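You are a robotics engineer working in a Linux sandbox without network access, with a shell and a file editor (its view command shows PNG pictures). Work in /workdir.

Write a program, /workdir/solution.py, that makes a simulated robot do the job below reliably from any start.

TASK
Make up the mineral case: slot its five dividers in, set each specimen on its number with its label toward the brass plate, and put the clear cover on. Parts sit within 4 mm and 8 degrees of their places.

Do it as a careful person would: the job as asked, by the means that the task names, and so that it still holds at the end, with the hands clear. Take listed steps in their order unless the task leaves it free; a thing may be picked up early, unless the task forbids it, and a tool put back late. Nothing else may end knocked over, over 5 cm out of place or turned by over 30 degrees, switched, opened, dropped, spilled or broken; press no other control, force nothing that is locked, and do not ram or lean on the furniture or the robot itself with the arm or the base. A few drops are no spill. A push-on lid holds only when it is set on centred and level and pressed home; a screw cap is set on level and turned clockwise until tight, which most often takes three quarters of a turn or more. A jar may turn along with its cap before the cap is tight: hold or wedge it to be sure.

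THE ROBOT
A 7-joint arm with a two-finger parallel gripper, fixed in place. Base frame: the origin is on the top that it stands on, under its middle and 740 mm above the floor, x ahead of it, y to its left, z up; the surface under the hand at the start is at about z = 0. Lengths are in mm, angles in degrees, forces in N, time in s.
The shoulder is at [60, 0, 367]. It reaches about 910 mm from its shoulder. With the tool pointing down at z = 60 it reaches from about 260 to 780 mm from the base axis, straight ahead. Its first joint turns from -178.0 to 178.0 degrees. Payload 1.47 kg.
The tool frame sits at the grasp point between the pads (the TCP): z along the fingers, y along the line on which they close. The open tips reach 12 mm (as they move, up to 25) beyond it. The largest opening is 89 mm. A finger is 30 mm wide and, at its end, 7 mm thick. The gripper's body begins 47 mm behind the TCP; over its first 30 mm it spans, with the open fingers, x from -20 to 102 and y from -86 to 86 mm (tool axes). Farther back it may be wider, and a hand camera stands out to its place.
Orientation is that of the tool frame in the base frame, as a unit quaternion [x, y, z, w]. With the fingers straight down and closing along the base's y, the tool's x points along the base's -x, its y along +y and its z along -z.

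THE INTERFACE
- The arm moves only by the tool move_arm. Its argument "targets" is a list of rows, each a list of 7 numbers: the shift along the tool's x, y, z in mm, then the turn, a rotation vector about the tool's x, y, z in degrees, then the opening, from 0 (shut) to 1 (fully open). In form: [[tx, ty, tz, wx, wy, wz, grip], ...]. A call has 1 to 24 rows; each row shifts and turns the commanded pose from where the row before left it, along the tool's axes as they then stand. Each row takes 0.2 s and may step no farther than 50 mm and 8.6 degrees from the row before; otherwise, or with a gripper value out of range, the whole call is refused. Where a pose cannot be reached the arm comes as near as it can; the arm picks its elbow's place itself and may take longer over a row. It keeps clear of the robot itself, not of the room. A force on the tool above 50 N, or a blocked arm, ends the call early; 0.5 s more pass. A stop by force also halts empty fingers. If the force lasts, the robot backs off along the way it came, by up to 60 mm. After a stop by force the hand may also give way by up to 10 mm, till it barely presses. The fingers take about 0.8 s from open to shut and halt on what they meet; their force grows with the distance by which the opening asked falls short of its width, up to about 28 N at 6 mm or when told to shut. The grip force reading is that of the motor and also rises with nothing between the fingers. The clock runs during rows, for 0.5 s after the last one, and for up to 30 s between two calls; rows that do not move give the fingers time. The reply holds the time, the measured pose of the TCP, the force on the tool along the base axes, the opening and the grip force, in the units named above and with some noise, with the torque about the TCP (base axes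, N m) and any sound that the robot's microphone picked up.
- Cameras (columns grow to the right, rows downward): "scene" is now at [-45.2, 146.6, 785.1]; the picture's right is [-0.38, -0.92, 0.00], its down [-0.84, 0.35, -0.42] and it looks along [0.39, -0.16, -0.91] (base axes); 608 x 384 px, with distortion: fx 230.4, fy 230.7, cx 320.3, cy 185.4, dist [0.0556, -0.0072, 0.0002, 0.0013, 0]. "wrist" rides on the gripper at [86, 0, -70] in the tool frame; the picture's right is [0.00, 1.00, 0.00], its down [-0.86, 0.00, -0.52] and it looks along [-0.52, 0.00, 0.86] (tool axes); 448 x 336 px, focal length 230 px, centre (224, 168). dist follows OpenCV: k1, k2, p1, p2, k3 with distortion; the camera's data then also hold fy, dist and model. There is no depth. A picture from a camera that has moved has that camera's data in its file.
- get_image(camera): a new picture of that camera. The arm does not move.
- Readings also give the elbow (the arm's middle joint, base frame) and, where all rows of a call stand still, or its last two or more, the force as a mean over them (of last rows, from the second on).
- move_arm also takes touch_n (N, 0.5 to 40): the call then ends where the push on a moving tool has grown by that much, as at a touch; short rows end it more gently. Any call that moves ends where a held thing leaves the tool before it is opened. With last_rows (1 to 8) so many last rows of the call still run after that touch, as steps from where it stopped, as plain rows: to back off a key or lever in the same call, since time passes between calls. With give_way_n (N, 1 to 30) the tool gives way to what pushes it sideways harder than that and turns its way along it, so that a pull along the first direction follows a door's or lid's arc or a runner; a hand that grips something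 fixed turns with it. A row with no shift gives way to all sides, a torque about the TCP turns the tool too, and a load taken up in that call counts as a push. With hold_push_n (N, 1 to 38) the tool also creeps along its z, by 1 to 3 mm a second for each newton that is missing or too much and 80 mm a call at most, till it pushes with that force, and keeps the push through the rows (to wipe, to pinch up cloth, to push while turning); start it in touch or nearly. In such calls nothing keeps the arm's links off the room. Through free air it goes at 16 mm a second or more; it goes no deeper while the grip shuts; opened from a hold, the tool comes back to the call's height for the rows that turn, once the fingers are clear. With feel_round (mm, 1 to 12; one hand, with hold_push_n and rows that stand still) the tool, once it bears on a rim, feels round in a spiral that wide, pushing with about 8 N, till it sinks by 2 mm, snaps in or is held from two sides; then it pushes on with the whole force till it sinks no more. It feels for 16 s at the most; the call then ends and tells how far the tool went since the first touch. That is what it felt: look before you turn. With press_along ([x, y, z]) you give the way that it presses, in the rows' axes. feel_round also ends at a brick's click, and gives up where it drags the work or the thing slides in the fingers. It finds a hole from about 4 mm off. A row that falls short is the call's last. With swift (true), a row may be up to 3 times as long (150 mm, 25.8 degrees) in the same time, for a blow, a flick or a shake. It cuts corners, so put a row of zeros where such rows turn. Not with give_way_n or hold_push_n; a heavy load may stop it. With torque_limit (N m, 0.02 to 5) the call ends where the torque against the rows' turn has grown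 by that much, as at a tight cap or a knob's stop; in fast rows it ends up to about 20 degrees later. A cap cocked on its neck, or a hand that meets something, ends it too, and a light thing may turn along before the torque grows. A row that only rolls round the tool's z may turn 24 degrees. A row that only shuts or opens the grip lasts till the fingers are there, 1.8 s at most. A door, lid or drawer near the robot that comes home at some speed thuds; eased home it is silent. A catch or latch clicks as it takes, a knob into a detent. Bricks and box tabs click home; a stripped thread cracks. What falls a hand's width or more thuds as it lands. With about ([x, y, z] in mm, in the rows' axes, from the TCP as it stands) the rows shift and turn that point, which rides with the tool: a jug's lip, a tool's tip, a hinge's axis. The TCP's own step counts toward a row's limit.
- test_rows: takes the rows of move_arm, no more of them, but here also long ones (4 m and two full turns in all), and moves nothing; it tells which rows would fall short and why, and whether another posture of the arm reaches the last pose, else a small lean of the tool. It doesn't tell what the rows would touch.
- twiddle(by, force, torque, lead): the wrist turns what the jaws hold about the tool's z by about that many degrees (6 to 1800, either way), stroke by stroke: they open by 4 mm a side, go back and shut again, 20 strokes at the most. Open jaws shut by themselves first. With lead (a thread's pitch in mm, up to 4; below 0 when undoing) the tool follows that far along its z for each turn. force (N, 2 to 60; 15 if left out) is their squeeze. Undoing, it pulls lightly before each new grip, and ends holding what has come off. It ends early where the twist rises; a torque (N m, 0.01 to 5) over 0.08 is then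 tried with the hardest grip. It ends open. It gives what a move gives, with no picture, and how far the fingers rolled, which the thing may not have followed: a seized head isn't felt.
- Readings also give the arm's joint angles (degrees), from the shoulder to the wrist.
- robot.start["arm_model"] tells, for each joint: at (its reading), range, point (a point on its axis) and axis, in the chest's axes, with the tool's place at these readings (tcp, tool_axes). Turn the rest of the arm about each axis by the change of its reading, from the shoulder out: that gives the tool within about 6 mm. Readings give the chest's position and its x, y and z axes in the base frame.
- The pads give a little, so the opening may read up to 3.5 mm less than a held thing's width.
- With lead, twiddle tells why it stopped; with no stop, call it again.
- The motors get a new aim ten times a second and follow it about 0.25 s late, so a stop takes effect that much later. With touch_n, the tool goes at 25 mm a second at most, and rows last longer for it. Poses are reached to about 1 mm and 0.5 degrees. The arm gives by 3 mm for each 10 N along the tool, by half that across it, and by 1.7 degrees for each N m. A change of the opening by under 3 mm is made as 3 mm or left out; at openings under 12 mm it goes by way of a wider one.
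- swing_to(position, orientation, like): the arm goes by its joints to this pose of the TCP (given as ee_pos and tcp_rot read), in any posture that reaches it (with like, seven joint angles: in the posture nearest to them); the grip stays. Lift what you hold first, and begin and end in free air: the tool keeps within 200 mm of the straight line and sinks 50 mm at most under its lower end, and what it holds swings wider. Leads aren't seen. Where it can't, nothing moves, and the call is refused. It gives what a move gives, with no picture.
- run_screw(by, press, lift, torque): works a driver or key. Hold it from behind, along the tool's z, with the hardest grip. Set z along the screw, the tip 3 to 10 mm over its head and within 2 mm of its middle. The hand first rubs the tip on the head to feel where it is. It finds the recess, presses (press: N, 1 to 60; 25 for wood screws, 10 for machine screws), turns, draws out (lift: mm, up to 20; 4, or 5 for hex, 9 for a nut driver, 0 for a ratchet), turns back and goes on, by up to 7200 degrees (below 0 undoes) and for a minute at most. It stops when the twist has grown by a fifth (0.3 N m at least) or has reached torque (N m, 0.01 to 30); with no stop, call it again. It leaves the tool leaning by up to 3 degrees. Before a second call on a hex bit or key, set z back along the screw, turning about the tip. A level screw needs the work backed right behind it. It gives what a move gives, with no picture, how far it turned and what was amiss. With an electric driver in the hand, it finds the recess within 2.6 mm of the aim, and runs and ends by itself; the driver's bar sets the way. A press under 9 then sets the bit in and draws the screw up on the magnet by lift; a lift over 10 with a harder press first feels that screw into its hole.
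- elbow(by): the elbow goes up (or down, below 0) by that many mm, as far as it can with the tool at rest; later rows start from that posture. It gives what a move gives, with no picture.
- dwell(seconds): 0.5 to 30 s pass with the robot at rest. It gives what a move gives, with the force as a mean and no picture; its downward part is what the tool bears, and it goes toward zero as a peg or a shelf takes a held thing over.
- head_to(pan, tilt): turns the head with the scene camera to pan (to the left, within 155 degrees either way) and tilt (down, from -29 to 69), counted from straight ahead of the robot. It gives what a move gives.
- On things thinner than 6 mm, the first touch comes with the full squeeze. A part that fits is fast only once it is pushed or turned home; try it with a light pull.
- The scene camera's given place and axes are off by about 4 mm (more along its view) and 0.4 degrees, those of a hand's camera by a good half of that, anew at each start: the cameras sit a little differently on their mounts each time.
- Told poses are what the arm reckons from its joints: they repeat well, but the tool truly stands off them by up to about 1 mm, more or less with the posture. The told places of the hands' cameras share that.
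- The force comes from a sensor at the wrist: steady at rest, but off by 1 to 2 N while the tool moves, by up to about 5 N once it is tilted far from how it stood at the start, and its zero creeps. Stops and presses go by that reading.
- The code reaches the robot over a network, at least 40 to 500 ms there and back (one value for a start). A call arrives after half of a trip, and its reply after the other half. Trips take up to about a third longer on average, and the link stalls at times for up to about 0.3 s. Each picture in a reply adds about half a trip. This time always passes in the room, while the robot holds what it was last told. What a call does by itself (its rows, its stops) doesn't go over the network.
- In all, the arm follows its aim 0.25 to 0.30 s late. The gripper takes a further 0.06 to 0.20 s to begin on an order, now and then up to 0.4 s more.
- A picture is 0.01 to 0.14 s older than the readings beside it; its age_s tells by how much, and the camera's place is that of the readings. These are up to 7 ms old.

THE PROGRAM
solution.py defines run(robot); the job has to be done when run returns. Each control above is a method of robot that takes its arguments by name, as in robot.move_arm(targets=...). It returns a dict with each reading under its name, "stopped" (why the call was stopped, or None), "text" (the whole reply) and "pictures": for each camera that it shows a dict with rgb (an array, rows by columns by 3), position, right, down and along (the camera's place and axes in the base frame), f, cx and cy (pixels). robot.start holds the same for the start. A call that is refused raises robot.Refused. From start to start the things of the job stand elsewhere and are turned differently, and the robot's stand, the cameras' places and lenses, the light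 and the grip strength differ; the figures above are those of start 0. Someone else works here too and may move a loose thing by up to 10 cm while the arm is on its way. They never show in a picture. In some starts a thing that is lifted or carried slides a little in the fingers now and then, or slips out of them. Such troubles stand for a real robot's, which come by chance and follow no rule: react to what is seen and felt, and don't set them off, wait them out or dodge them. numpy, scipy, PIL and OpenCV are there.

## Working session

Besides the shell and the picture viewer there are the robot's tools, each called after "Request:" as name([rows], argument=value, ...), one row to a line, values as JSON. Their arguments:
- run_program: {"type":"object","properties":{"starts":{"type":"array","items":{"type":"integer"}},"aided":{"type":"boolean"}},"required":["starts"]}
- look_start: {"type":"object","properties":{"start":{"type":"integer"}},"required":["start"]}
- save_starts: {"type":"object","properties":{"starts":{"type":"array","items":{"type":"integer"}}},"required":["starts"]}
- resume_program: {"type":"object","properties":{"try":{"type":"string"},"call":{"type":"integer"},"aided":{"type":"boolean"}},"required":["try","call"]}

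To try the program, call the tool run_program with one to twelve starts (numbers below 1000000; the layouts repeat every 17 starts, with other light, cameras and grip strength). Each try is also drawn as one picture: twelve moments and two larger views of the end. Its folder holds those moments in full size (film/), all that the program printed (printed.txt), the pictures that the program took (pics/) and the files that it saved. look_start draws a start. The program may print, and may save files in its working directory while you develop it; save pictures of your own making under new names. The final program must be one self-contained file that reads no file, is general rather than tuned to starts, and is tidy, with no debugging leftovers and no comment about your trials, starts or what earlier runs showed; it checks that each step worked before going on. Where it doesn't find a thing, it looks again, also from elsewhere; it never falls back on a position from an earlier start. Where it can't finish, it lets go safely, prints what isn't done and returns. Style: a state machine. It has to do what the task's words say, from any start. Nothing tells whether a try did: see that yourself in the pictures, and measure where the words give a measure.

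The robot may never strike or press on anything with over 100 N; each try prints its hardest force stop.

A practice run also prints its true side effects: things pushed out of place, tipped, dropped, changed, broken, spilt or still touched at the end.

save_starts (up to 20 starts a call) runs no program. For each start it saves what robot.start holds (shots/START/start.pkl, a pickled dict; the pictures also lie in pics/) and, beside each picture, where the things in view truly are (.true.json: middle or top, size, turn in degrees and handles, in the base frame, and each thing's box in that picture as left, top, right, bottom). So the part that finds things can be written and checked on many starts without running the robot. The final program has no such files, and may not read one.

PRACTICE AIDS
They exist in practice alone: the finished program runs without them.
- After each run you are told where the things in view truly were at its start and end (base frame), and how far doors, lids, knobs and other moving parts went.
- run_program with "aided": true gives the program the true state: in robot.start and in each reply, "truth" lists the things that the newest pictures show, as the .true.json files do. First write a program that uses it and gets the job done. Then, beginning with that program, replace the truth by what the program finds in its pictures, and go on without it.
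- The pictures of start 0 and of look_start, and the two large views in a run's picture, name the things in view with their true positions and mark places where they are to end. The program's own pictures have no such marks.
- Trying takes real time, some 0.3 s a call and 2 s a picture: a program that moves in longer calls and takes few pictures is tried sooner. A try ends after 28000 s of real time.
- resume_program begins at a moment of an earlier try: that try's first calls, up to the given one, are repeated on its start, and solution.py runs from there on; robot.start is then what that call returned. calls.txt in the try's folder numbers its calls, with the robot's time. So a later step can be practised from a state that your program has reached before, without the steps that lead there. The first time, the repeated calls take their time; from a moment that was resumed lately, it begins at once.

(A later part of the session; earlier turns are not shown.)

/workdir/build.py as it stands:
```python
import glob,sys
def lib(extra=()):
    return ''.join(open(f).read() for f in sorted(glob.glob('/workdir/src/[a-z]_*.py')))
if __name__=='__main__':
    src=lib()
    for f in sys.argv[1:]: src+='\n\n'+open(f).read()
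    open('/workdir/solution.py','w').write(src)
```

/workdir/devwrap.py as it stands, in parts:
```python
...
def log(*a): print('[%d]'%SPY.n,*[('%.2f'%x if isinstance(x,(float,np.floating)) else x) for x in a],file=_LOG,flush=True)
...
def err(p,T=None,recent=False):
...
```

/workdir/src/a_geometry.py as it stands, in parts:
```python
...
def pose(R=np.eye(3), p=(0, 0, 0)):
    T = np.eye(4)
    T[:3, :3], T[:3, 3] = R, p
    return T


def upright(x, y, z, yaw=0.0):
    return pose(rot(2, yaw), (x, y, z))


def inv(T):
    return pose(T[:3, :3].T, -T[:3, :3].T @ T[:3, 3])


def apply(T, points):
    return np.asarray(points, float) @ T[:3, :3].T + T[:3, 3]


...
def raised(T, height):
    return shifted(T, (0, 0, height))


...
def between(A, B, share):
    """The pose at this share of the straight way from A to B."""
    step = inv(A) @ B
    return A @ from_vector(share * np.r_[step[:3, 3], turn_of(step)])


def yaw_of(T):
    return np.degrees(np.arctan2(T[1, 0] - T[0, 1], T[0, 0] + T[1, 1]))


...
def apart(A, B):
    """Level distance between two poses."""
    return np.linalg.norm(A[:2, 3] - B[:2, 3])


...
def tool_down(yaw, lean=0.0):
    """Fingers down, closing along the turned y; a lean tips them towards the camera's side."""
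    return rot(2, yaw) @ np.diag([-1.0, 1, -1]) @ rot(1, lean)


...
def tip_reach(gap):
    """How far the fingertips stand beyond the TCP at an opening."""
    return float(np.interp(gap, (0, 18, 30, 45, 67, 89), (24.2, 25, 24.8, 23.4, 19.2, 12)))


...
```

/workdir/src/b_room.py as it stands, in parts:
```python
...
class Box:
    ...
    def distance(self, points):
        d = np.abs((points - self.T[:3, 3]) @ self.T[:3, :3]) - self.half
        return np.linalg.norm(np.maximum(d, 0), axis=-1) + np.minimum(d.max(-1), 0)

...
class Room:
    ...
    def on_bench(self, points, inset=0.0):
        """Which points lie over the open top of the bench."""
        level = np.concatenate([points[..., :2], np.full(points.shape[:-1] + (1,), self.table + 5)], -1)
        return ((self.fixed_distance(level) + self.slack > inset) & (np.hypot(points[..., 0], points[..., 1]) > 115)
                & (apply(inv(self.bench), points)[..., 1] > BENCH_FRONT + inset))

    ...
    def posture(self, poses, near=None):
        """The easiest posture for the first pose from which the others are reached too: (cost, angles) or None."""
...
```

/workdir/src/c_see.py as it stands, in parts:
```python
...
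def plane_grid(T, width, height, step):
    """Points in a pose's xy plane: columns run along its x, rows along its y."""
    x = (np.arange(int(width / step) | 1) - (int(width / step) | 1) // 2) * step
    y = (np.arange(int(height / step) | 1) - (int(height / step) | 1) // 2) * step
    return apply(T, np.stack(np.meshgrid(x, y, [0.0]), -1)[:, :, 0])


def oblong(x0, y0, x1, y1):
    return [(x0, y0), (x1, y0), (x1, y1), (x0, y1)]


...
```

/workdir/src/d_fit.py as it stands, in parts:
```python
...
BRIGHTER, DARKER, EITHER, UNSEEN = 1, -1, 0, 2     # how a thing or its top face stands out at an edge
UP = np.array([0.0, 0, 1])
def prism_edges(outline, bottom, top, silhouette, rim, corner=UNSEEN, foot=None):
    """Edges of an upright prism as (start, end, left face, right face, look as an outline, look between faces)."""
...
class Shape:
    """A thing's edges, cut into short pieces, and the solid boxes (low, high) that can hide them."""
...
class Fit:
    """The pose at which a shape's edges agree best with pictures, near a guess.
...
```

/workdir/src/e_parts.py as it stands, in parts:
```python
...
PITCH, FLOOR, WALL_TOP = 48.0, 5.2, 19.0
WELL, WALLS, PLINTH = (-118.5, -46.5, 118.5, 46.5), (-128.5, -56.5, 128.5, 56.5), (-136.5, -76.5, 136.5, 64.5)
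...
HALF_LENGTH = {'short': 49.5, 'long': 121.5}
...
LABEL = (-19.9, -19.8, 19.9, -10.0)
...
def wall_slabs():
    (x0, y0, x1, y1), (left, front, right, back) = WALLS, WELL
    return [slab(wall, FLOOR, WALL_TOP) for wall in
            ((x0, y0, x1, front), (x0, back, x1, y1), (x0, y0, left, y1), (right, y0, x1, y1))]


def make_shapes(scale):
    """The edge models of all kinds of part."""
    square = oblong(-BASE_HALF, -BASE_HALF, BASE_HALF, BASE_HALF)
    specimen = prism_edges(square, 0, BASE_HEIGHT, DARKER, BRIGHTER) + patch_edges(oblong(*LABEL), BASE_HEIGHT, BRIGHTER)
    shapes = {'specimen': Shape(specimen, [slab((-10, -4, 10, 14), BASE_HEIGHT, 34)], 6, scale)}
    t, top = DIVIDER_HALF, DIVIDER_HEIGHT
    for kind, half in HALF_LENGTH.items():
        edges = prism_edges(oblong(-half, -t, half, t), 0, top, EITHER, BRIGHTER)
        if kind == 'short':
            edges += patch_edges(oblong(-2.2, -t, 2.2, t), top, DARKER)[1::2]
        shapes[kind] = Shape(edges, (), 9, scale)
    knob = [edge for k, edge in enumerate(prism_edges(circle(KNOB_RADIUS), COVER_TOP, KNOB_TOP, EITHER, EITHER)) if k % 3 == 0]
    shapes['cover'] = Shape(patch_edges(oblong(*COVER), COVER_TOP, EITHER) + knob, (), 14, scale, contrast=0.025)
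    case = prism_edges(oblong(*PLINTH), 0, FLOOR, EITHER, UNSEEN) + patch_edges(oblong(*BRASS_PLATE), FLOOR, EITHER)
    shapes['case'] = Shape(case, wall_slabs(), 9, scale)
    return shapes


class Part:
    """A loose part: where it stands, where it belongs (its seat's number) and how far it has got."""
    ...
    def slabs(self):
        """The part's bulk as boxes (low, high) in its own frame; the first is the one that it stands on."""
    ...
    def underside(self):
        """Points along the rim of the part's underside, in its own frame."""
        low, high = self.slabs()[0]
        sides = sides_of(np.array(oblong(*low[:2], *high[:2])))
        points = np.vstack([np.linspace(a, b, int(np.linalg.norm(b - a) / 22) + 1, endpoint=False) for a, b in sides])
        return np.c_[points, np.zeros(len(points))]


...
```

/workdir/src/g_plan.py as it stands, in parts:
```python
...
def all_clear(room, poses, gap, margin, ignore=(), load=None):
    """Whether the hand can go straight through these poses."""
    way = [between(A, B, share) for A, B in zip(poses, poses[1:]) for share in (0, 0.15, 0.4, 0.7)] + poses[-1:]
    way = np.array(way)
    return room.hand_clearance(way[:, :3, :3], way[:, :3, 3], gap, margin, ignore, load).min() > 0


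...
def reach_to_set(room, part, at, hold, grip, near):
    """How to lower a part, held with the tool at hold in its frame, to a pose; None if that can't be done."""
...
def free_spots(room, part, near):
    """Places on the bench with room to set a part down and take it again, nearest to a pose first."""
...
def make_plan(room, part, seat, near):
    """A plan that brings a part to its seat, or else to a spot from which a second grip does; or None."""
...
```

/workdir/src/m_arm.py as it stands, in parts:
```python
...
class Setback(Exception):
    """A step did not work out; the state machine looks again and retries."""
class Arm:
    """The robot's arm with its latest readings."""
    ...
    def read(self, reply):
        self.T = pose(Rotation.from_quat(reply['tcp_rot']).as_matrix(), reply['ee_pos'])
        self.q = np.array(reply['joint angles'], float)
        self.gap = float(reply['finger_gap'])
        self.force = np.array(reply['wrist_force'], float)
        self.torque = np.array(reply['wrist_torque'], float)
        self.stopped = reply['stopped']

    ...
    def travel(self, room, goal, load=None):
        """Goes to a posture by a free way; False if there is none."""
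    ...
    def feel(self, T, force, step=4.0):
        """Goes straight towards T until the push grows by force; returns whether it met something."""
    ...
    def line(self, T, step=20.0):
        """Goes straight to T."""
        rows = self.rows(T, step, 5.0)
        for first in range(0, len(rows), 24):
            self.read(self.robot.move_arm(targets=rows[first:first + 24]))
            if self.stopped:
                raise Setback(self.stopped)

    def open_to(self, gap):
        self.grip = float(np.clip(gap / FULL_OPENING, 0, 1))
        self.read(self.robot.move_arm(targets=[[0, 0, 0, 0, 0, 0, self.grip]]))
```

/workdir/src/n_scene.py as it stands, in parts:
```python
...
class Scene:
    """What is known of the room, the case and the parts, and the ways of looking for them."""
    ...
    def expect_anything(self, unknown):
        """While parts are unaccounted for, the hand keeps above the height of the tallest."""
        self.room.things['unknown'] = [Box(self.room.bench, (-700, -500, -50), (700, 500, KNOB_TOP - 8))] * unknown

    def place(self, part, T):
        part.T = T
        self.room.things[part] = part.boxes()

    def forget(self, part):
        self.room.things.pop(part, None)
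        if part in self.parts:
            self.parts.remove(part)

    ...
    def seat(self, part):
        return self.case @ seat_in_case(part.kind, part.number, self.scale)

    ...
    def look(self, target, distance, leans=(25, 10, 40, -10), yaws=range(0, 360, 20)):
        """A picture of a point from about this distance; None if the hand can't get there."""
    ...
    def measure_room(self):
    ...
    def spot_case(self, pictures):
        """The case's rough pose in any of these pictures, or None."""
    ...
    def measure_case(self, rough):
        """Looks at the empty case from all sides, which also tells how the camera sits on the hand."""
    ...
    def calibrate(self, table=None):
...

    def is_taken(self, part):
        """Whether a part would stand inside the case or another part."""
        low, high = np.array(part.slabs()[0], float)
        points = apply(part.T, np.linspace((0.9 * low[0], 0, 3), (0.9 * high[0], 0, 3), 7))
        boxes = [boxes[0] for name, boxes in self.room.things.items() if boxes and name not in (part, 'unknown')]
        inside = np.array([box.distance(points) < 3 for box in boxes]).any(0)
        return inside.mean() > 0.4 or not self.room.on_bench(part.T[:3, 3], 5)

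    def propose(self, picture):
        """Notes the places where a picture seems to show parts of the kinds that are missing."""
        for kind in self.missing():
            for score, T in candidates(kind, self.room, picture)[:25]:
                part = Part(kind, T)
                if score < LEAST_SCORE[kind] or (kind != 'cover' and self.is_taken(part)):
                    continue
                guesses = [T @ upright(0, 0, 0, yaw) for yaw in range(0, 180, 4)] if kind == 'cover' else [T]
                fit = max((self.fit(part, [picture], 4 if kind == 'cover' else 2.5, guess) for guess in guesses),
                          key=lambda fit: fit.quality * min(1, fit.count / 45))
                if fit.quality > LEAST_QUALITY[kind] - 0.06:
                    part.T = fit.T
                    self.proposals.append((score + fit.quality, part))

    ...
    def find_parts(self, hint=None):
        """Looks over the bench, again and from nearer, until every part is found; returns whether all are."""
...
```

Request:
run_program(starts=[43,45,34,44], aided=true)

```text
start 43: the program ran to its end; ended at 98 s after 48 calls; force stops 0; side effects: none; picture: runs/013_start43/film.png
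truly, at the start (base frame, mm): mineral case middle [370.0, -215.0, 6.0], turned 167.0 degrees; short divider middle [460.0, -452.0, 5.0], turned -116.0 degrees; short divider middle [411.0, -426.0, 5.0], turned -83.0 degrees; short divider middle [342.0, -443.0, 5.0], turned -107.0 degrees; short divider middle [296.0, -413.0, 5.0], turned -105.0 degrees; long divider middle [362.0, -347.0, 5.0], turned 172.0 degrees; talc specimen middle [170.0, -189.0, 15.0], turned -151.0 degrees; gypsum specimen middle [643.0, -457.0, 15.0], turned -70.0 degrees; calcite specimen middle [0.0, -179.0, 13.0], turned -6.0 degrees; fluorite specimen middle [706.0, -181.0, 13.0], turned -6.0 degrees; apatite specimen middle [771.0, -321.0, 15.0], turned 175.0 degrees; feldspar specimen middle [83.0, -222.0, 15.0], turned -115.0 degrees; quartz specimen middle [618.0, -574.0, 16.0], turned -78.0 degrees; topaz specimen middle [611.0, -267.0, 15.0], turned 177.0 degrees; corundum specimen middle [573.0, -177.0, 14.0], turned -84.0 degrees; diamond specimen middle [610.0, -379.0, 13.0], turned -162.0 degrees
truly, at the end (base frame, mm): mineral case middle [370.0, -215.0, 6.0], turned 167.0 degrees; short divider middle [460.0, -452.0, 5.0], turned -116.0 degrees; short divider middle [411.0, -426.0, 5.0], turned -83.0 degrees; short divider middle [342.0, -443.0, 5.0], turned -107.0 degrees; short divider middle [296.0, -413.0, 5.0], turned -105.0 degrees; long divider middle [362.0, -347.0, 5.0], turned 172.0 degrees; talc specimen middle [170.0, -189.0, 15.0], turned -151.0 degrees; gypsum specimen middle [643.0, -457.0, 15.0], turned -70.0 degrees; calcite specimen middle [0.0, -179.0, 13.0], turned -6.0 degrees; fluorite specimen middle [706.0, -181.0, 13.0], turned -6.0 degrees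; apatite specimen middle [771.0, -321.0, 15.0], turned 175.0 degrees; feldspar specimen middle [83.0, -222.0, 15.0], turned -115.0 degrees; quartz specimen middle [618.0, -574.0, 16.0], turned -78.0 degrees; topaz specimen middle [611.0, -267.0, 15.0], turned 177.0 degrees; corundum specimen middle [573.0, -177.0, 14.0], turned -84.0 degrees; diamond specimen middle [610.0, -379.0, 13.0], turned -162.0 degrees

start 45: the program ran to its end; ended at 110 s after 54 calls; force stops 0; side effects: none; picture: runs/013_start45/film.png
truly, at the start (base frame, mm): mineral case middle [168.0, 282.0, 6.0], turned -83.0 degrees; short divider middle [336.0, 391.0, 6.0], turned 8.0 degrees; short divider middle [350.0, 324.0, 6.0], turned 7.0 degrees; short divider middle [357.0, 284.0, 6.0], turned 9.0 degrees; short divider middle [352.0, 238.0, 6.0], turned 9.0 degrees; long divider middle [275.0, 302.0, 6.0], turned -81.0 degrees; talc specimen middle [292.0, 74.0, 15.0], turned 11.0 degrees; gypsum specimen middle [233.0, 678.0, 15.0], turned 93.0 degrees; calcite specimen middle [289.0, -92.0, 14.0], turned 85.0 degrees; fluorite specimen middle [162.0, 702.0, 14.0], turned -152.0 degrees; apatite specimen middle [-62.0, 478.0, 15.0], turned -159.0 degrees; feldspar specimen middle [387.0, 146.0, 15.0], turned -97.0 degrees; quartz specimen middle [236.0, 546.0, 16.0], turned -117.0 degrees; topaz specimen middle [384.0, 607.0, 16.0], turned -25.0 degrees; corundum specimen middle [-33.0, 380.0, 15.0], turned -156.0 degrees; diamond specimen middle [314.0, 447.0, 14.0], turned -84.0 degrees
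truly, at the end (base frame, mm): mineral case middle [168.0, 282.0, 6.0], turned -83.0 degrees; short divider middle [336.0, 391.0, 6.0], turned 8.0 degrees; short divider middle [350.0, 324.0, 6.0], turned 7.0 degrees; short divider middle [357.0, 284.0, 6.0], turned 9.0 degrees; short divider middle [352.0, 238.0, 6.0], turned 9.0 degrees; long divider middle [275.0, 302.0, 6.0], turned -81.0 degrees; talc specimen middle [292.0, 74.0, 15.0], turned 11.0 degrees; gypsum specimen middle [233.0, 678.0, 15.0], turned 93.0 degrees; fluorite specimen middle [162.0, 702.0, 14.0], turned -152.0 degrees; apatite specimen middle [-62.0, 478.0, 15.0], turned -159.0 degrees; quartz specimen middle [236.0, 546.0, 16.0], turned -117.0 degrees; topaz specimen middle [384.0, 607.0, 16.0], turned -25.0 degrees; corundum specimen middle [-33.0, 380.0, 15.0], turned -156.0 degrees; diamond specimen middle [314.0, 447.0, 14.0], turned -84.0 degrees; case cover middle [460.0, -11.0, 30.0], turned -177.0 degrees; mineral leaflet middle [511.0, 352.0, 125.0], turned -82.0 degrees

start 34: the program ran to its end; ended at 112 s after 66 calls; force stops 0; side effects: none; picture: runs/013_start34/film.png
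truly, at the start (base frame, mm): mineral case middle [224.0, 26.0, 9.0], turned -93.0 degrees; short divider middle [413.0, 94.0, 9.0], turned 0.0 degrees; short divider middle [408.0, 66.0, 9.0], turned -2.0 degrees; short divider middle [414.0, -2.0, 9.0], turned -8.0 degrees; short divider middle [406.0, -115.0, 9.0], turned -3.0 degrees; long divider middle [335.0, 4.0, 9.0], turned -90.0 degrees; gypsum specimen middle [320.0, 374.0, 18.0], turned 73.0 degrees; fluorite specimen middle [81.0, 297.0, 17.0], turned -156.0 degrees; apatite specimen middle [360.0, 178.0, 18.0], turned 149.0 degrees; feldspar specimen middle [385.0, -179.0, 18.0], turned 42.0 degrees; quartz specimen middle [168.0, 440.0, 19.0], turned -51.0 degrees; topaz specimen middle [296.0, 300.0, 19.0], turned -89.0 degrees; corundum specimen middle [403.0, 405.0, 18.0], turned 73.0 degrees; diamond specimen middle [493.0, 291.0, 17.0], turned -119.0 degrees; case cover middle [371.0, -326.0, 33.0], turned -2.0 degrees
truly, at the end (base frame, mm): mineral case middle [224.0, 26.0, 9.0], turned -93.0 degrees; short divider middle [413.0, 94.0, 9.0], turned 0.0 degrees; short divider middle [408.0, 66.0, 9.0], turned -2.0 degrees; short divider middle [414.0, -2.0, 9.0], turned -8.0 degrees; short divider middle [406.0, -115.0, 9.0], turned -3.0 degrees; long divider middle [335.0, 4.0, 9.0], turned -90.0 degrees; gypsum specimen middle [320.0, 374.0, 18.0], turned 73.0 degrees; calcite specimen middle [153.0, -393.0, 17.0], turned -49.0 degrees; fluorite specimen middle [81.0, 297.0, 17.0], turned -156.0 degrees; apatite specimen middle [360.0, 178.0, 18.0], turned 149.0 degrees; quartz specimen middle [168.0, 440.0, 19.0], turned -51.0 degrees; topaz specimen middle [296.0, 300.0, 19.0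], turned -89.0 degrees; corundum specimen middle [403.0, 405.0, 18.0], turned 73.0 degrees; diamond specimen middle [493.0, 291.0, 17.0], turned -119.0 degrees; case cover middle [371.0, -326.0, 33.0], turned -2.0 degrees; mineral leaflet middle [578.0, 35.0, 129.0], turned -89.0 degrees

start 44: the program ran to its end; ended at 513 s after 308 calls; force stops 0; side effects: none; picture: runs/013_start44/film.png
truly, at the start (base frame, mm): mineral case middle [334.0, 63.0, 4.0], turned -138.0 degrees; short divider middle [550.0, -34.0, 3.0], turned -43.0 degrees; short divider middle [510.0, -77.0, 3.0], turned -43.0 degrees; short divider middle [470.0, -122.0, 3.0], turned -43.0 degrees; short divider middle [430.0, -165.0, 3.0], turned -43.0 degrees; long divider middle [396.0, -41.0, 3.0], turned -131.0 degrees; talc specimen middle [247.0, -127.0, 12.0], turned 52.0 degrees; gypsum specimen middle [641.0, 266.0, 12.0], turned -129.0 degrees; fluorite specimen middle [449.0, 301.0, 11.0], turned 37.0 degrees; apatite specimen middle [548.0, 103.0, 12.0], turned 5.0 degrees; feldspar specimen middle [165.0, -46.0, 12.0], turned 133.0 degrees; quartz specimen middle [516.0, 369.0, 13.0], turned 146.0 degrees; topaz specimen middle [620.0, 37.0, 13.0], turned 19.0 degrees; corundum specimen middle [568.0, 192.0, 12.0], turned 136.0 degrees; diamond specimen middle [751.0, 192.0, 11.0], turned -157.0 degrees; case cover middle [269.0, -321.0, 27.0], turned -117.0 degrees
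truly, at the end (base frame, mm): mineral case middle [334.0, 63.0, 4.0], turned -138.0 degrees; short divider middle [550.0, -34.0, 3.0], turned -43.0 degrees; short divider middle [510.0, -77.0, 3.0], turned -43.0 degrees; short divider middle [470.0, -122.0, 3.0], turned -43.0 degrees; long divider middle [396.0, -41.0, 3.0], turned -131.0 degrees; talc specimen middle [247.0, -127.0, 12.0], turned 52.0 degrees; gypsum specimen middle [641.0, 266.0, 12.0], turned -129.0 degrees; fluorite specimen middle [449.0, 301.0, 11.0], turned 37.0 degrees; apatite specimen middle [548.0, 103.0, 12.0], turned 5.0 degrees; feldspar specimen middle [165.0, -46.0, 12.0], turned 133.0 degrees; quartz specimen middle [516.0, 369.0, 13.0], turned 146.0 degrees; topaz specimen middle [697.0, 73.0, 13.0], turned 12.0 degrees; corundum specimen middle [568.0, 192.0, 12.0], turned 136.0 degrees; diamond specimen middle [751.0, 192.0, 11.0], turned -157.0 degrees; case cover middle [269.0, -321.0, 27.0], turned -117.0 degrees; mineral leaflet middle [651.0, -179.0, 122.0], turned -130.0 degrees
```

```bash
cd /workdir && for s in 43 45 34 44; do echo == $s; cat runs/013_start$s/log.txt | cut -c1-130 | head -70; done
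```

```text
== 43
[6] room [ 355.6 -348.6   -4. ] 173.50 12.74
[6] case [ 364.3 -219.3   -4. ] 166.98 18.36
[14] cal [ 1.2 -2.6  1.3] [ 368.6 -220.6   -2.7] 166.72 1.00 4 30.25
[48] found True [] 127.58
[48]   a long divider [ 363.5 -346.6   -2.7] -8.70 1 [ 1.5  0.4  1.3 -0.7  0.   0. ]
[48]   specimen 8 (topaz) [ 611.  -265.8   -2.7] 176.50 1 [ 0.   1.2  1.3 -0.5  0.   0. ]
[48]   specimen 9 (corundum) [ 573.1 -177.    -2.7] -84.40 1 [ 0.1 -0.   1.3 -0.4  0.   0. ]
[48]   specimen 4 (fluorite) [ 706.6 -180.3   -2.7] -5.80 1 [0.6 0.7 1.3 0.2 0.  0. ]
[48]   specimen 5 (apatite) [ 771.5 -319.4   -2.7] 175.10 1 [0.5 1.6 0.8 0.1 0.  0. ]
[48]   specimen 10 (diamond) [ 610.5 -377.7   -2.7] -162.70 1 [ 0.5  1.3  1.3 -0.7  0.   0. ]
[48]   specimen 2 (gypsum) [ 643.8 -456.5   -2.7] -69.90 1 [0.8 0.5 0.8 0.1 0.  0. ]
[48]   specimen 7 (quartz) [ 618.4 -573.5   -2.7] -78.70 1 [ 0.4  0.5  0.8 -0.7  0.   0. ]
[48]   specimen 6 (feldspar) [  82.8 -221.9   -2.7] -114.70 1 [-0.2  0.1  0.8  0.3  0.   0. ]
[48]   specimen 3 (calcite) [   0.1 -180.2   -2.7] -6.60 1 [ 0.1 -1.2  1.3 -0.6  0.   0. ]
[48]   specimen 1 (talc) [ 170.2 -189.2   -2.7] -150.60 1 [ 0.2 -0.2  0.8  0.4  0.   0. ]
[48]   the cover [  34.6 -365.3   -2.7] -18.90 2 None
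[48]   a short divider [ 296.5 -413.4   -2.7] -105.60 1 [ 0.5 -0.4  1.3 -0.6  0.   0. ]
[48]   a short divider [ 342.7 -442.6   -2.7] -107.60 1 [ 0.7  0.4  1.3 -0.6  0.   0. ]
[48]   a short divider [ 411.9 -425.7   -2.7] -83.90 1 [ 0.9  0.3  1.3 -0.9  0.   0. ]
[48]   a short divider [ 460.7 -452.    -2.7] -116.10 1 [ 0.7  0.   1.3 -0.1  0.   0. ]
== 45
[7] room [260.8 296.1  -4. ] -81.03 12.39
[7] case [176.1 279.2  -4. ] -83.16 17.99
[15] cal [ 2.9 -1.4 -3.5] [174.  282.8  -3. ] -83.16 1.00 4 31.21
[54] found True [] 133.56
[54]   a long divider [275.2 302.5  -3. ] 98.80 1 [ 0.2  0.5  0.  -0.2  0.   0. ]
[54]   specimen 10 (diamond) [313.1 446.7  -3. ] -83.80 1 [-0.9 -0.3  0.   0.2  0.   0. ]
[54]   specimen 7 (quartz) [235.4 546.   -3. ] -116.60 1 [-0.6  0.   0.5  0.4  0.   0. ]
[54]   specimen 2 (gypsum) [233.6 677.8  -3. ] 93.50 1 [ 0.6 -0.2  0.5  0.5  0.   0. ]
[54]   specimen 4 (fluorite) [162.3 702.9  -3. ] -152.00 1 [ 0.3  0.9  0.  -0.   0.   0. ]
[54]   specimen 5 (apatite) [-62.5 477.7  -3. ] -158.80 1 [-0.5 -0.3  0.5  0.2  0.   0. ]
[54]   specimen 9 (corundum) [-33.  379.9  -3. ] -155.70 1 [-0.  -0.1  0.   0.3  0.   0. ]
[54]   specimen 8 (topaz) [383.6 606.8  -3. ] -25.40 1 [-0.4 -0.2  0.  -0.4  0.   0. ]
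[54]   specimen 6 (feldspar) [386.5 146.6  -3. ] -97.10 1 [-0.5  0.6  0.5 -0.1  0.   0. ]
[54]   specimen 1 (talc) [292.6  74.3  -3. ] 11.00 1 [ 0.6  0.3  0.5 -0.   0.   0. ]
[54]   specimen 3 (calcite) [289.5 -91.9  -3. ] 85.20 1 [0.5 0.1 0.  0.2 0.  0. ]
[54]   the cover [459.9 -11.1  -3. ] 2.80 2 None
[54]   a short divider [352.  238.1  -3. ] 8.90 1 [-0.   0.1  0.  -0.1  0.   0. ]
[54]   a short divider [356.8 284.3  -3. ] 8.70 1 [-0.2  0.3  0.  -0.3  0.   0. ]
[54]   a short divider [349.9 324.5  -3. ] 6.70 1 [-0.1  0.5  0.  -0.3  0.   0. ]
[54]   a short divider [335.4 390.8  -3. ] 8.00 1 [-0.6 -0.2  0.  -0.   0.   0. ]
== 34
[7] room [318.5   5.   -4. ] -90.02 13.46
[7] case [231.1  26.7  -4. ] -92.84 19.15
[15] cal [ 1.7  0.6 -2.8] [230.2  25.7  -0.9] -92.84 1.00 4 33.32
[44] rejected specimen [349.3 365.4  -0.9]
[52] rejected specimen [431.5 396.9  -0.9]
[66] found True [] 138.75
[66]   a long divider [334.9   4.3  -0.9] 89.90 1 [-0.1  0.3 -0.9 -0.1  0.   0. ]
[66]   specimen 6 (feldspar) [ 385.1 -178.9   -0.9] 41.80 1 [ 0.1  0.1 -0.4 -0.2  0.   0. ]
[66]   specimen 1 (talc) [ 118.6 -201.3   -0.9] 156.40 1 [-0.4 -0.3 -0.4  0.4  0.   0. ]
[66]   specimen 3 (calcite) [ 152.8 -393.7   -0.9] -48.80 1 [-0.2 -0.7 -0.9  0.2  0.   0. ]
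[66]   specimen 5 (apatite) [359.7 177.8  -0.9] 148.80 1 [-0.3 -0.2 -0.4 -0.2  0.   0. ]
[66]   specimen 10 (diamond) [493.4 291.1  -0.9] -119.20 1 [ 0.4  0.1 -0.9 -0.2  0.   0. ]
[66]   specimen 9 (corundum) [402.6 405.5  -0.9] 73.10 1 [-0.4  0.5 -0.9  0.1  0.   0. ]
[66]   specimen 2 (gypsum) [320.1 373.8  -0.9] 73.40 1 [ 0.1 -0.2 -0.4  0.4  0.   0. ]
[66]   specimen 8 (topaz) [295.6 299.9  -0.9] -89.10 1 [-0.4 -0.1 -0.9 -0.1  0.   0. ]
[66]   specimen 7 (quartz) [167.5 439.3  -0.9] -51.50 1 [-0.5 -0.7 -0.4 -0.5  0.   0. ]
[66]   specimen 4 (fluorite) [ 80.6 297.   -0.9] -155.70 1 [-0.4  0.  -0.9  0.3  0.   0. ]
[66]   the cover [303.6 301.9  -0.9] 0.10 2 [-67.4 627.9  -0.9   2.1   0.    0. ]
[66]   a short divider [408.1  65.9  -0.9] -2.30 1 [ 0.1 -0.1 -0.9 -0.3  0.   0. ]
[66]   a short divider [414.1  -2.4  -0.9] -7.70 1 [ 0.1 -0.4 -0.9  0.3  0.   0. ]
[66]   a short divider [ 406.  -115.6   -0.9] -2.80 1 [ 0.  -0.6 -0.9  0.2  0.   0. ]
[66]   a short divider [412.9  94.3  -0.9] -0.10 1 [-0.1  0.3 -0.9 -0.1  0.   0. ]
== 44
[7] room [417.5 -37.1  -4. ] -132.55 14.23
[7] case [335.   53.6  -4. ] -137.43 19.29
[15] cal [2.1 1.7 0.5] [338.2  58.2  -4.8] -137.37 0.99 4 34.37
[43] rejected specimen [629.7   8.6  -4.8]
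[52] rejected specimen [550.4  73.6  -4.8]
[61] rejected specimen [588.2 212.9  -4.8]
[70] rejected specimen [467.2 277.3  -4.8]
[78] rejected specimen [187.3 -26.8  -4.8]
[86] rejected specimen [  63.2 -150.9   -4.8]
[94] rejected specimen [ 271.9 -144.2   -4.8]
[97] rejected specimen [ 542.5 -449.5   -4.8]
[109] rejected specimen [739.5 218.4  -4.8]
[119] rejected short [ 487.5 -227.7   -4.8]
[119] rejected short [ 498.6 -213.4   -4.8]
[119] overview 470 [507.6 504.6   7.2] ['specimen', 'short']
[129] rejected specimen [532.5 393.   -4.8]
[129] overview 470 [ 284.4 -566.5    7.2] ['specimen', 'short']
[132] overview 470 [894.3  68.2   7.2] ['specimen', 'short']
[145] rejected specimen [703.4  43.7  -4.8]
[153] rejected specimen [617.1 282.7  -4.8]
[153] overview 470 [-125.7 -244.3    7.2] ['specimen', 'short']
[161] rejected specimen [  35.4 -139.4   -4.8]
[161] overview 470 [206.4 265.3   7.2] ['specimen', 'short']
[165] overview 470 [  53.8 -137.6    7.2] ['specimen', 'short']
[173] rejected short [237.8 -49.   -4.8]
[173] overview 470 [-160.  -104.2    7.2] ['specimen', 'short']
[177] overview 330 [504.9 235.6   7.2] ['specimen', 'short']
[191] rejected specimen [589.3 213.3  -4.8]
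[200] rejected specimen [618.6 284.   -4.8]
[208] rejected specimen [467.  277.   -4.8]
[217] rejected specimen [533.1 393.   -4.8]
[225] rejected specimen [740.1 218.7  -4.8]
[225] overview 330 [ 309.3 -155.     7.2] ['specimen', 'short']
[235] rejected specimen [ 271.6 -144.9   -4.8]
[243] rejected specimen [186.7 -26.9  -4.8]
[247] rejected short [ 527.9 -171.5   -4.8]
[247] rejected short [ 556.5 -139.6   -4.8]
[247] rejected short [ 537.7 -160.7   -4.8]
[247] overview 330 [834.1 150.6   7.2] ['specimen', 'short']
[258] rejected specimen [702.3  43.3  -4.8]
[258] overview 330 [ 267.3 -496.5    7.2] ['specimen', 'short']
[261] overview 330 [ -40.9 -240.7    7.2] ['specimen', 'short']
[267] overview 330 [238.3 181.7   7.2] ['short']
[269] overview 330 [637.8 439.4   7.2] ['short']
[271] overview 330 [585.8  -1.6   7.2] ['short']
[273] overview 330 [ 488.5 -373.8    7.2] ['short']
[276] overview 330 [368.7 442.1   7.2] ['short']
[279] overview 330 [  96.5 -475.5    7.2] ['short']
[282] overview 330 [343.8  30.5   7.2] ['short']
[284] overview 330 [755.6 331.2   7.2] ['short']
[286] overview 330 [-160.  -104.2    7.2] ['short']
[290] overview 330 [ 156.9 -232.2    7.2] ['short']
[292] overview 330 [531.  618.9   7.2] ['short']
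[295] overview 330 [754.2  33.9   7.2] ['short']
[297] overview 330 [  82.  -136.4    7.2] ['short']
[300] overview 330 [138.8 191.6   7.2] ['short']
[306] found True [] 446.54
[306]   a long divider [396.4 -41.1  -4.8] -131.50 1 [ 0.4 -0.1  1.2 -0.5  0.   0. ]
[306]   specimen 1 (talc) [ 248.1 -127.3   -4.8] 52.10 1 [ 1.1 -0.3  1.7  0.1  0.   0. ]
[306]   specimen 6 (feldspar) [165.6 -46.9  -4.8] 133.10 1 [ 0.6 -0.9  1.7  0.1  0.   0. ]
[306]   specimen 5 (apatite) [547.7 102.8  -4.8] 5.50 1 [-0.3 -0.2  1.7  0.5  0.   0. ]
[306]   specimen 9 (corundum) [568.1 192.8  -4.8] 135.80 1 [ 0.1  0.8  1.2 -0.2  0.   0. ]
[306]   specimen 2 (gypsum) [641.3 266.   -4.8] -128.60 1 [ 0.3 -0.   1.7  0.4  0.   0. ]
[306]   specimen 7 (quartz) [516.6 369.7  -4.8] 145.60 1 [ 0.6  0.7  1.7 -0.4  0.   0. ]
[306]   specimen 4 (fluorite) [448.7 300.6  -4.8] 37.50 1 [-0.3 -0.4  1.2  0.5  0.   0. ]
[306]   specimen 10 (diamond) [751.4 192.9  -4.8] -156.60 1 [0.4 0.9 1.2 0.4 0.  0. ]
[306]   specimen 8 (topaz) [620.4  36.6  -4.8] 18.90 1 [-76.6 -36.4   1.2   6.9   0.    0. ]
[306]   the cover [596.3  33.   -4.8] -132.20 2 [327.3 354.    0.7 -15.2   0.    0. ]
[306]   a short divider [510.3 -77.1  -4.8] -42.50 1 [ 0.3 -0.1  1.2  0.5  0.   0. ]
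[306]   a short divider [ 470.1 -121.3   -4.8] -42.50 1 [0.1 0.7 1.2 0.5 0.  0. ]
```

```bash
cd /workdir && cat mont.py; ls runs/013_start44/pics | head -20; python3 - <<'E'
import cv2,glob,numpy as np
fs=sorted(glob.glob('runs/013_start44/pics/*wrist.png'))
ims=[cv2.resize(cv2.imread(f),None,fx=1.6,fy=1.6,interpolation=cv2.INTER_CUBIC) for f in fs[4:8]]
cv2.imwrite('view/a.png',np.vstack([np.hstack(ims[:2]),np.hstack(ims[2:])]))
E
```

```text
import sys, cv2, numpy as np
def mont(files, out, cols=2, sc=2.0):
    ims=[cv2.imread(f) if isinstance(f,str) else f for f in files]
    ims=[cv2.resize(i,None,fx=sc,fy=sc,interpolation=cv2.INTER_CUBIC) for i in ims]
    h=max(i.shape[0] for i in ims); w=max(i.shape[1] for i in ims)
    rows=(len(ims)+cols-1)//cols
    M=np.zeros((rows*h,cols*w,3),np.uint8)
    for k,i in enumerate(ims):
        M[k//cols*h:k//cols*h+i.shape[0],k%cols*w:k%cols*w+i.shape[1]]=i
    cv2.imwrite(out,M)
if __name__=='__main__':
    mont(sys.argv[4:],sys.argv[1],int(sys.argv[2]),float(sys.argv[3]))
000_scene.json
000_scene.png
000_wrist.json
000_wrist.png
002_wrist.json
002_wrist.png
005_wrist.json
005_wrist.png
009_wrist.json
009_wrist.png
012_wrist.json
012_wrist.png
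014_wrist.json
014_wrist.png
017_wrist.json
017_wrist.png
019_wrist.json
019_wrist.png
022_wrist.json
022_wrist.png
```

View /workdir/view/a.png

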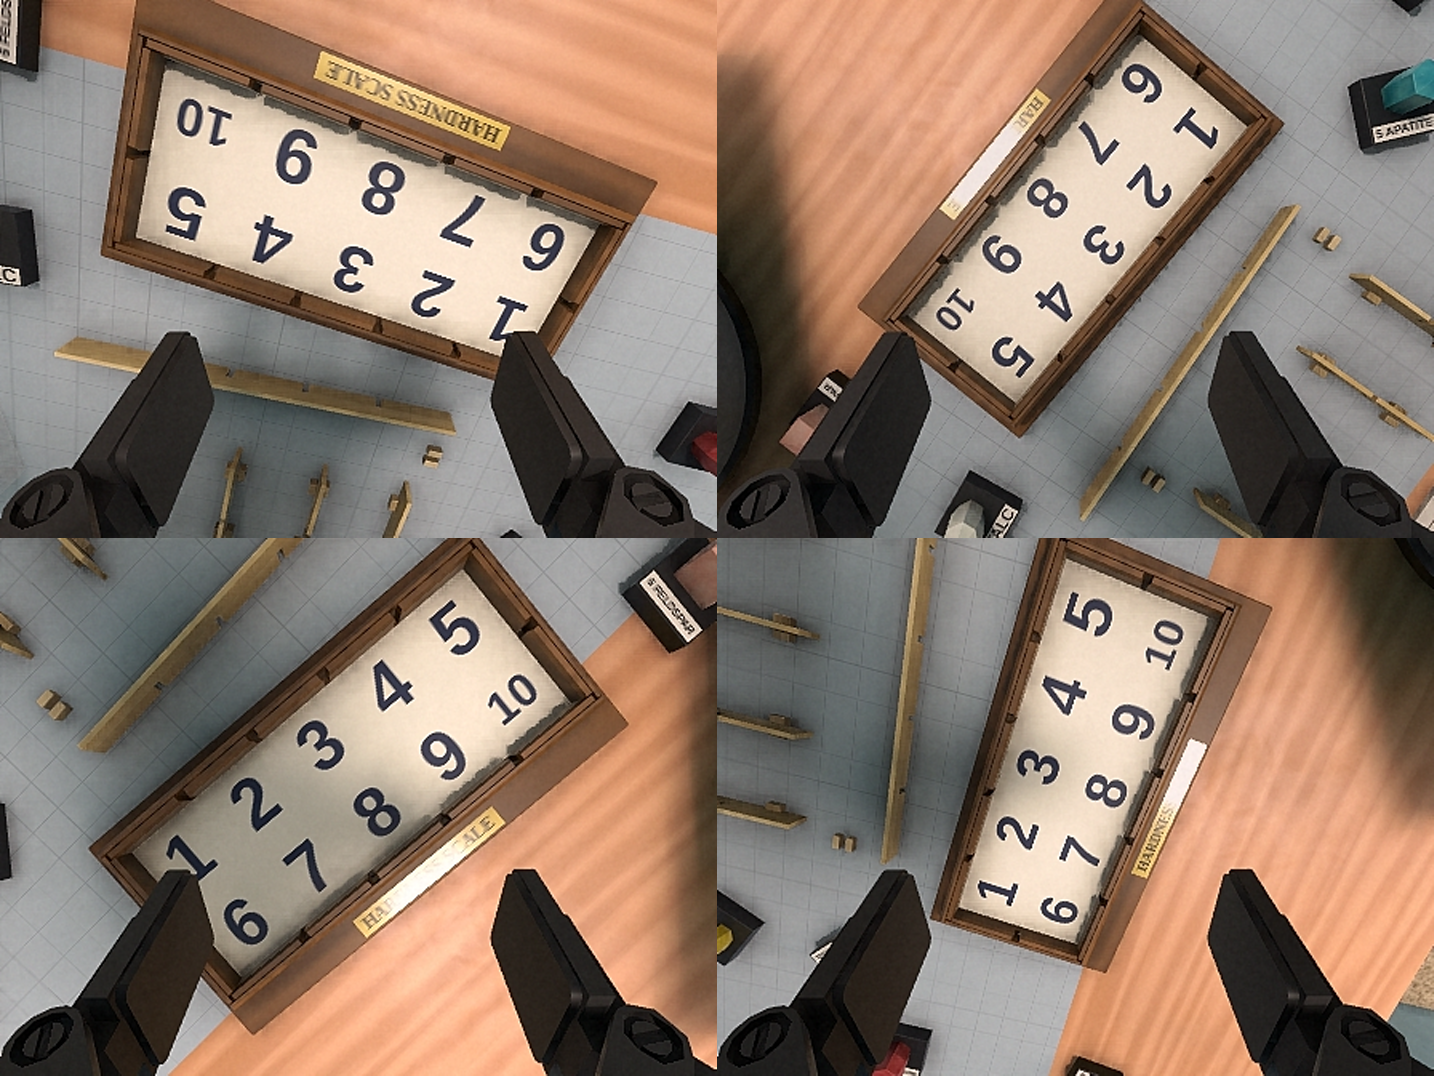

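```bash
cd /workdir && python3 - <<'E'
p='src/n_scene.py'; s=open(p).read()
old=s[s.index("    def is_taken(self, part):"):s.index("    def propose(self, picture):")]
new='''    def is_taken(self, part):
        """Whether a part would stand inside the case or another part."""
        length, width = np.maximum(2 * np.array(part.slabs()[0][1][:2]) - 7, 1)
        points = plane_grid(raised(part.T, 3), length, width, 4)
        boxes = [boxes[0] for name, boxes in self.room.things.items() if boxes and name not in (part, 'unknown')]
        inside = np.array([box.distance(points) < 1.5 for box in boxes]).any(0)
        return inside.mean() > (0.3 if part.kind in HALF_LENGTH else 0.02) or not self.room.on_bench(part.T[:3, 3], 5)

'''
s=s.replace(old,new)
s=s.replace("""                guesses = [T @ upright(0, 0, 0, yaw) for yaw in range(0, 180, 4)] if kind == 'cover' else [T]
""","""                guesses = [T @ upright(0, 0, 0, yaw) for yaw in range(0, 180, 4)] if kind == 'cover' else [T]
                if kind == 'specimen':
                    guesses.append(T @ upright(0, LABEL[1] + LABEL[3], 0, 180))
""")
open(p,'w').write(s)
p='src/e_parts.py'; s=open(p).read()
s=s.replace("""    shapes['case'] = Shape(case, wall_slabs(), 9, scale)
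""","""    case += prism_edges(oblong(*WELL)[::-1], FLOOR, WALL_TOP, DARKER, UNSEEN)
    shapes['case'] = Shape(case, wall_slabs(), 9, scale)
""")
open(p,'w').write(s)
E
cat > src/p_job.py <<'E'


# ---------------------------------------------------------------- the job

ORDER = ('short', 'long', 'specimen', 'cover')
SWAY = {'short': (1.0, 0.5, 1.0, 1.0, 1.5, 0.6), 'long': (1.0, 0.5, 1.0, 1.0, 1.0, 0.4),
        'specimen': (1.0, 1.0, 1.0, 2.0, 2.0, 2.0), 'cover': (1.0, 1.0, 1.0, 1.0, 1.5, 1.5)}


class Job:
    """The state machine: each state is a method that returns the next one."""

    def __init__(self, robot):
        self.arm = Arm(robot)
        self.scene = Scene(self.arm)
        self.room = self.scene.room
        self.part = self.plan = self.hold = None

    def run(self, state=None):
        state = state or self.survey_room
        while state is not None:
            log('STATE', state.__name__, self.part or '')
            state = state()

    def survey_room(self):
        self.scene.measure_room()
        return self.survey_case

    def survey_case(self):
        self.scene.measure_case(self.scene.spot_case(self.scene.overviews))
        log('cal', self.arm.mount[:3, 3], self.scene.case[:3, 3], yaw_of(self.scene.case), '%.4f' % self.scene.scale)
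        return self.survey_parts

    def survey_parts(self):
        self.scene.find_parts()
        self.scene.expect_anything(False)
        return self.feel_table

    def feel_table(self):
        arm, room = self.arm, self.room
        arm.open_to(18)
        for spot in free_spots(room, Part('specimen', None), self.scene.case)[:4]:
            options = []
            for yaw in range(0, 360, 45):
                T = pose(tool_down(yaw), spot + tip_reach(arm.gap) * UP)
                if all_clear(room, [raised(T, 60), raised(T, 12)], arm.gap, 8):
                    best = room.posture([raised(T, 60), T], arm.q)
                    options += [(*best, T)] if best else []
            if options:
                _, q, T = min(options, key=lambda option: option[0])
                if arm.travel(room, q):
                    arm.feel(raised(T, 6), 4) or arm.feel(raised(T, -6), 2.5, 1.0)
                    felt = arm.T[2, 3] - tip_reach(arm.gap)
                    log('felt', felt, 'seen', room.table, arm.force, arm.gap)
                    arm.line(raised(T, 60))
                    if abs(felt - room.table) < 4:
                        self.scene.calibrate(felt)
                        log('cal', self.arm.mount[:3, 3], self.scene.case[:3, 3], yaw_of(self.scene.case), '%.4f' % self.scene.scale)
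                        log_parts(self.scene)
                        break
        return self.choose

    def choose(self):
        scene = self.scene
        log_state(self)
        waiting = [part for part in scene.parts if not part.seated]
        if not waiting:
            return self.finish
        kind = min((part.kind for part in waiting), key=ORDER.index)
        waiting = [part for part in waiting if part.kind == kind]
        if kind == 'short':
            slot = min(set(range(4)) - {part.number for part in scene.parts if part.kind == kind and part.seated})
            for part in waiting:
                part.number = slot
        for part in sorted(waiting, key=lambda part: (part.failures, part.number, apart(part.T, scene.seat(part)))):
            self.part, self.plan = part, make_plan(self.room, part, scene.seat(part), self.arm.q)
            if self.plan is not None:
                log('plan', part, self.plan.grip.name, self.plan.cost, self.plan.final)
                return self.approach
        raise Setback('no way to move any part')

    def approach(self):
        arm, scene, part = self.arm, self.scene, self.part
        arm.open_to(self.plan.grip.opening)
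        if not arm.travel(self.room, self.plan.take.q):
            raise Setback('no way there')
        picture = arm.picture()
        fit = scene.fit(part, [picture], 2.0)
        log('standoff', fit.quality, fit.count, fit.move, err(part, fit.T, True))
        if not fit.good:
            scene.forget(part)
            scene.expect_anything(True)
            scene.find_parts(part.T[:3, 3])
            scene.expect_anything(False)
            return self.choose
        self.way = [fit.T @ inv(part.T) @ T for T in self.plan.take.poses]
        scene.place(part, fit.T)
        return self.take

    def see_hold(self, picture, doubt=1.0):
        part, tool = self.part, self.arm.T
        pinch = tool @ pose(p=(0, 0, tip_reach(self.arm.gap) - 7))
        fit = Fit(self.scene.shapes[part.kind], tool @ inv(self.hold), [picture], doubt * np.array(SWAY[part.kind]), pinch,
                  self.scene.hiders(part))
        log('  hold', fit.quality, fit.count, fit.move, 'doubt', fit.doubt, 'err', err(part, fit.T, True))
        return fit

    def take(self):
        arm, scene, part, grip = self.arm, self.scene, self.part, self.plan.grip
        before, at, *lift = self.way
        if arm.feel(between(before, at, 0.3), 5) or arm.feel(at, 4):
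            log('touched on the way down', (inv(at) @ arm.T)[:3, 3], arm.force)
            arm.line(before)
            part.shunned.append(grip.name)
            return self.choose
        arm.open_to(0)
        log('closed', arm.gap, grip.width, arm.force, (inv(at) @ arm.T)[:3, 3])
        self.hold = inv(part.T) @ arm.T
        picture = arm.picture()
        fit = scene.fit(part, [picture], 1.0)
        log('  on table', fit.quality, fit.count, fit.move)
        if fit.good:
            self.hold = inv(fit.T) @ arm.T
        self.see_hold(picture)
        del self.room.things[part]
        for T in lift:
            arm.line(T, 10)
        self.see_hold(arm.picture())
        return self.carry

    def carry(self):
        arm, scene, part, plan = self.arm, self.scene, self.part, self.plan
        scene.load = apply(inv(self.hold), part.underside())
        put = reach_to_set(self.room, part, plan.goal, self.hold, plan.grip, arm.q)
        put = put or reach_to_set(self.room, part, plan.goal, plan.grip.T, plan.grip, arm.q)
        if not arm.travel(self.room, put.q, scene.load):
            raise Setback('no way there')
        picture = arm.picture()
        fit = self.see_hold(picture)
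        if fit.quality > 0.35:
            self.hold = inv(fit.T) @ arm.T
        self.above = arm.T
        if plan.final:
            case = Fit(scene.shapes['case'], scene.case, [picture], (1.5, 1.5, 0.5, 0, 0, 0.5),
                       hiders=scene.hiders('case') + part.boxes(fit.T))
            log('  case', case.quality, case.count, case.move, case.doubt)
        return self.set_down

    def set_down(self):
        arm, scene, part, plan = self.arm, self.scene, self.part, self.plan
        T = plan.goal @ self.hold
        above = raised(T, self.above[2, 3] - T[2, 3])
        arm.line(above)
        arm.feel(raised(T, 22), 4)
        picture = arm.picture()
        fit = self.see_hold(picture)
        if plan.final:
            case = Fit(scene.shapes['case'], scene.case, [picture], (1.5, 1.5, 0.5, 0, 0, 0.5),
                       hiders=scene.hiders('case') + part.boxes(fit.T))
            log('  case', case.quality, case.count, case.move, case.doubt)
        before = arm.force, arm.torque
        met = arm.feel(raised(T, -2.5), 4, 2.0)
        log('  down', met, (inv(plan.goal) @ arm.T @ inv(self.hold))[:3, 3], arm.force - before[0], 100 * (arm.torque - before[1]))
        self.see_hold(arm.picture())
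        arm.open_to(plan.grip.release)
        arm.line(above)
        scene.load = None
        picture = arm.picture()
        fit = scene.fit(part, [picture], 1.5, plan.goal)
        log('  after', fit.quality, fit.count, fit.move, err(part, fit.T, True))
        scene.place(part, fit.T if fit.good else plan.goal)
        part.seated, part.pictures, part.shunned = plan.final, [picture], []
        return self.choose

    def finish(self):
        self.scene.look(self.scene.case[:3, 3], 380)
        return None


def run(robot):
    Job(robot).run()
E
cat >> devwrap.py <<'E'
def log_parts(S):
    for p in S.parts: log(' ',p,p.T[:3,3],round(yaw_of(p.T),1),len(p.pictures),err(p))
def log_state(J):
    S=J.scene
    _pickle.dump(dict(bench=S.room.bench,leaflet=S.room.leaflet.__dict__,case=S.case,scale=S.scale,mount=J.arm.mount,q=J.arm.q,grip=J.arm.grip,parts=[(p.kind,p.number,p.T,p.seated) for p in S.parts]),open('state%04d.pkl'%SPY.n,'wb'))
E
python3 build.py devwrap.py; python3 -c "import solution"; rm -f log.txt
```

```text
(no output)
```

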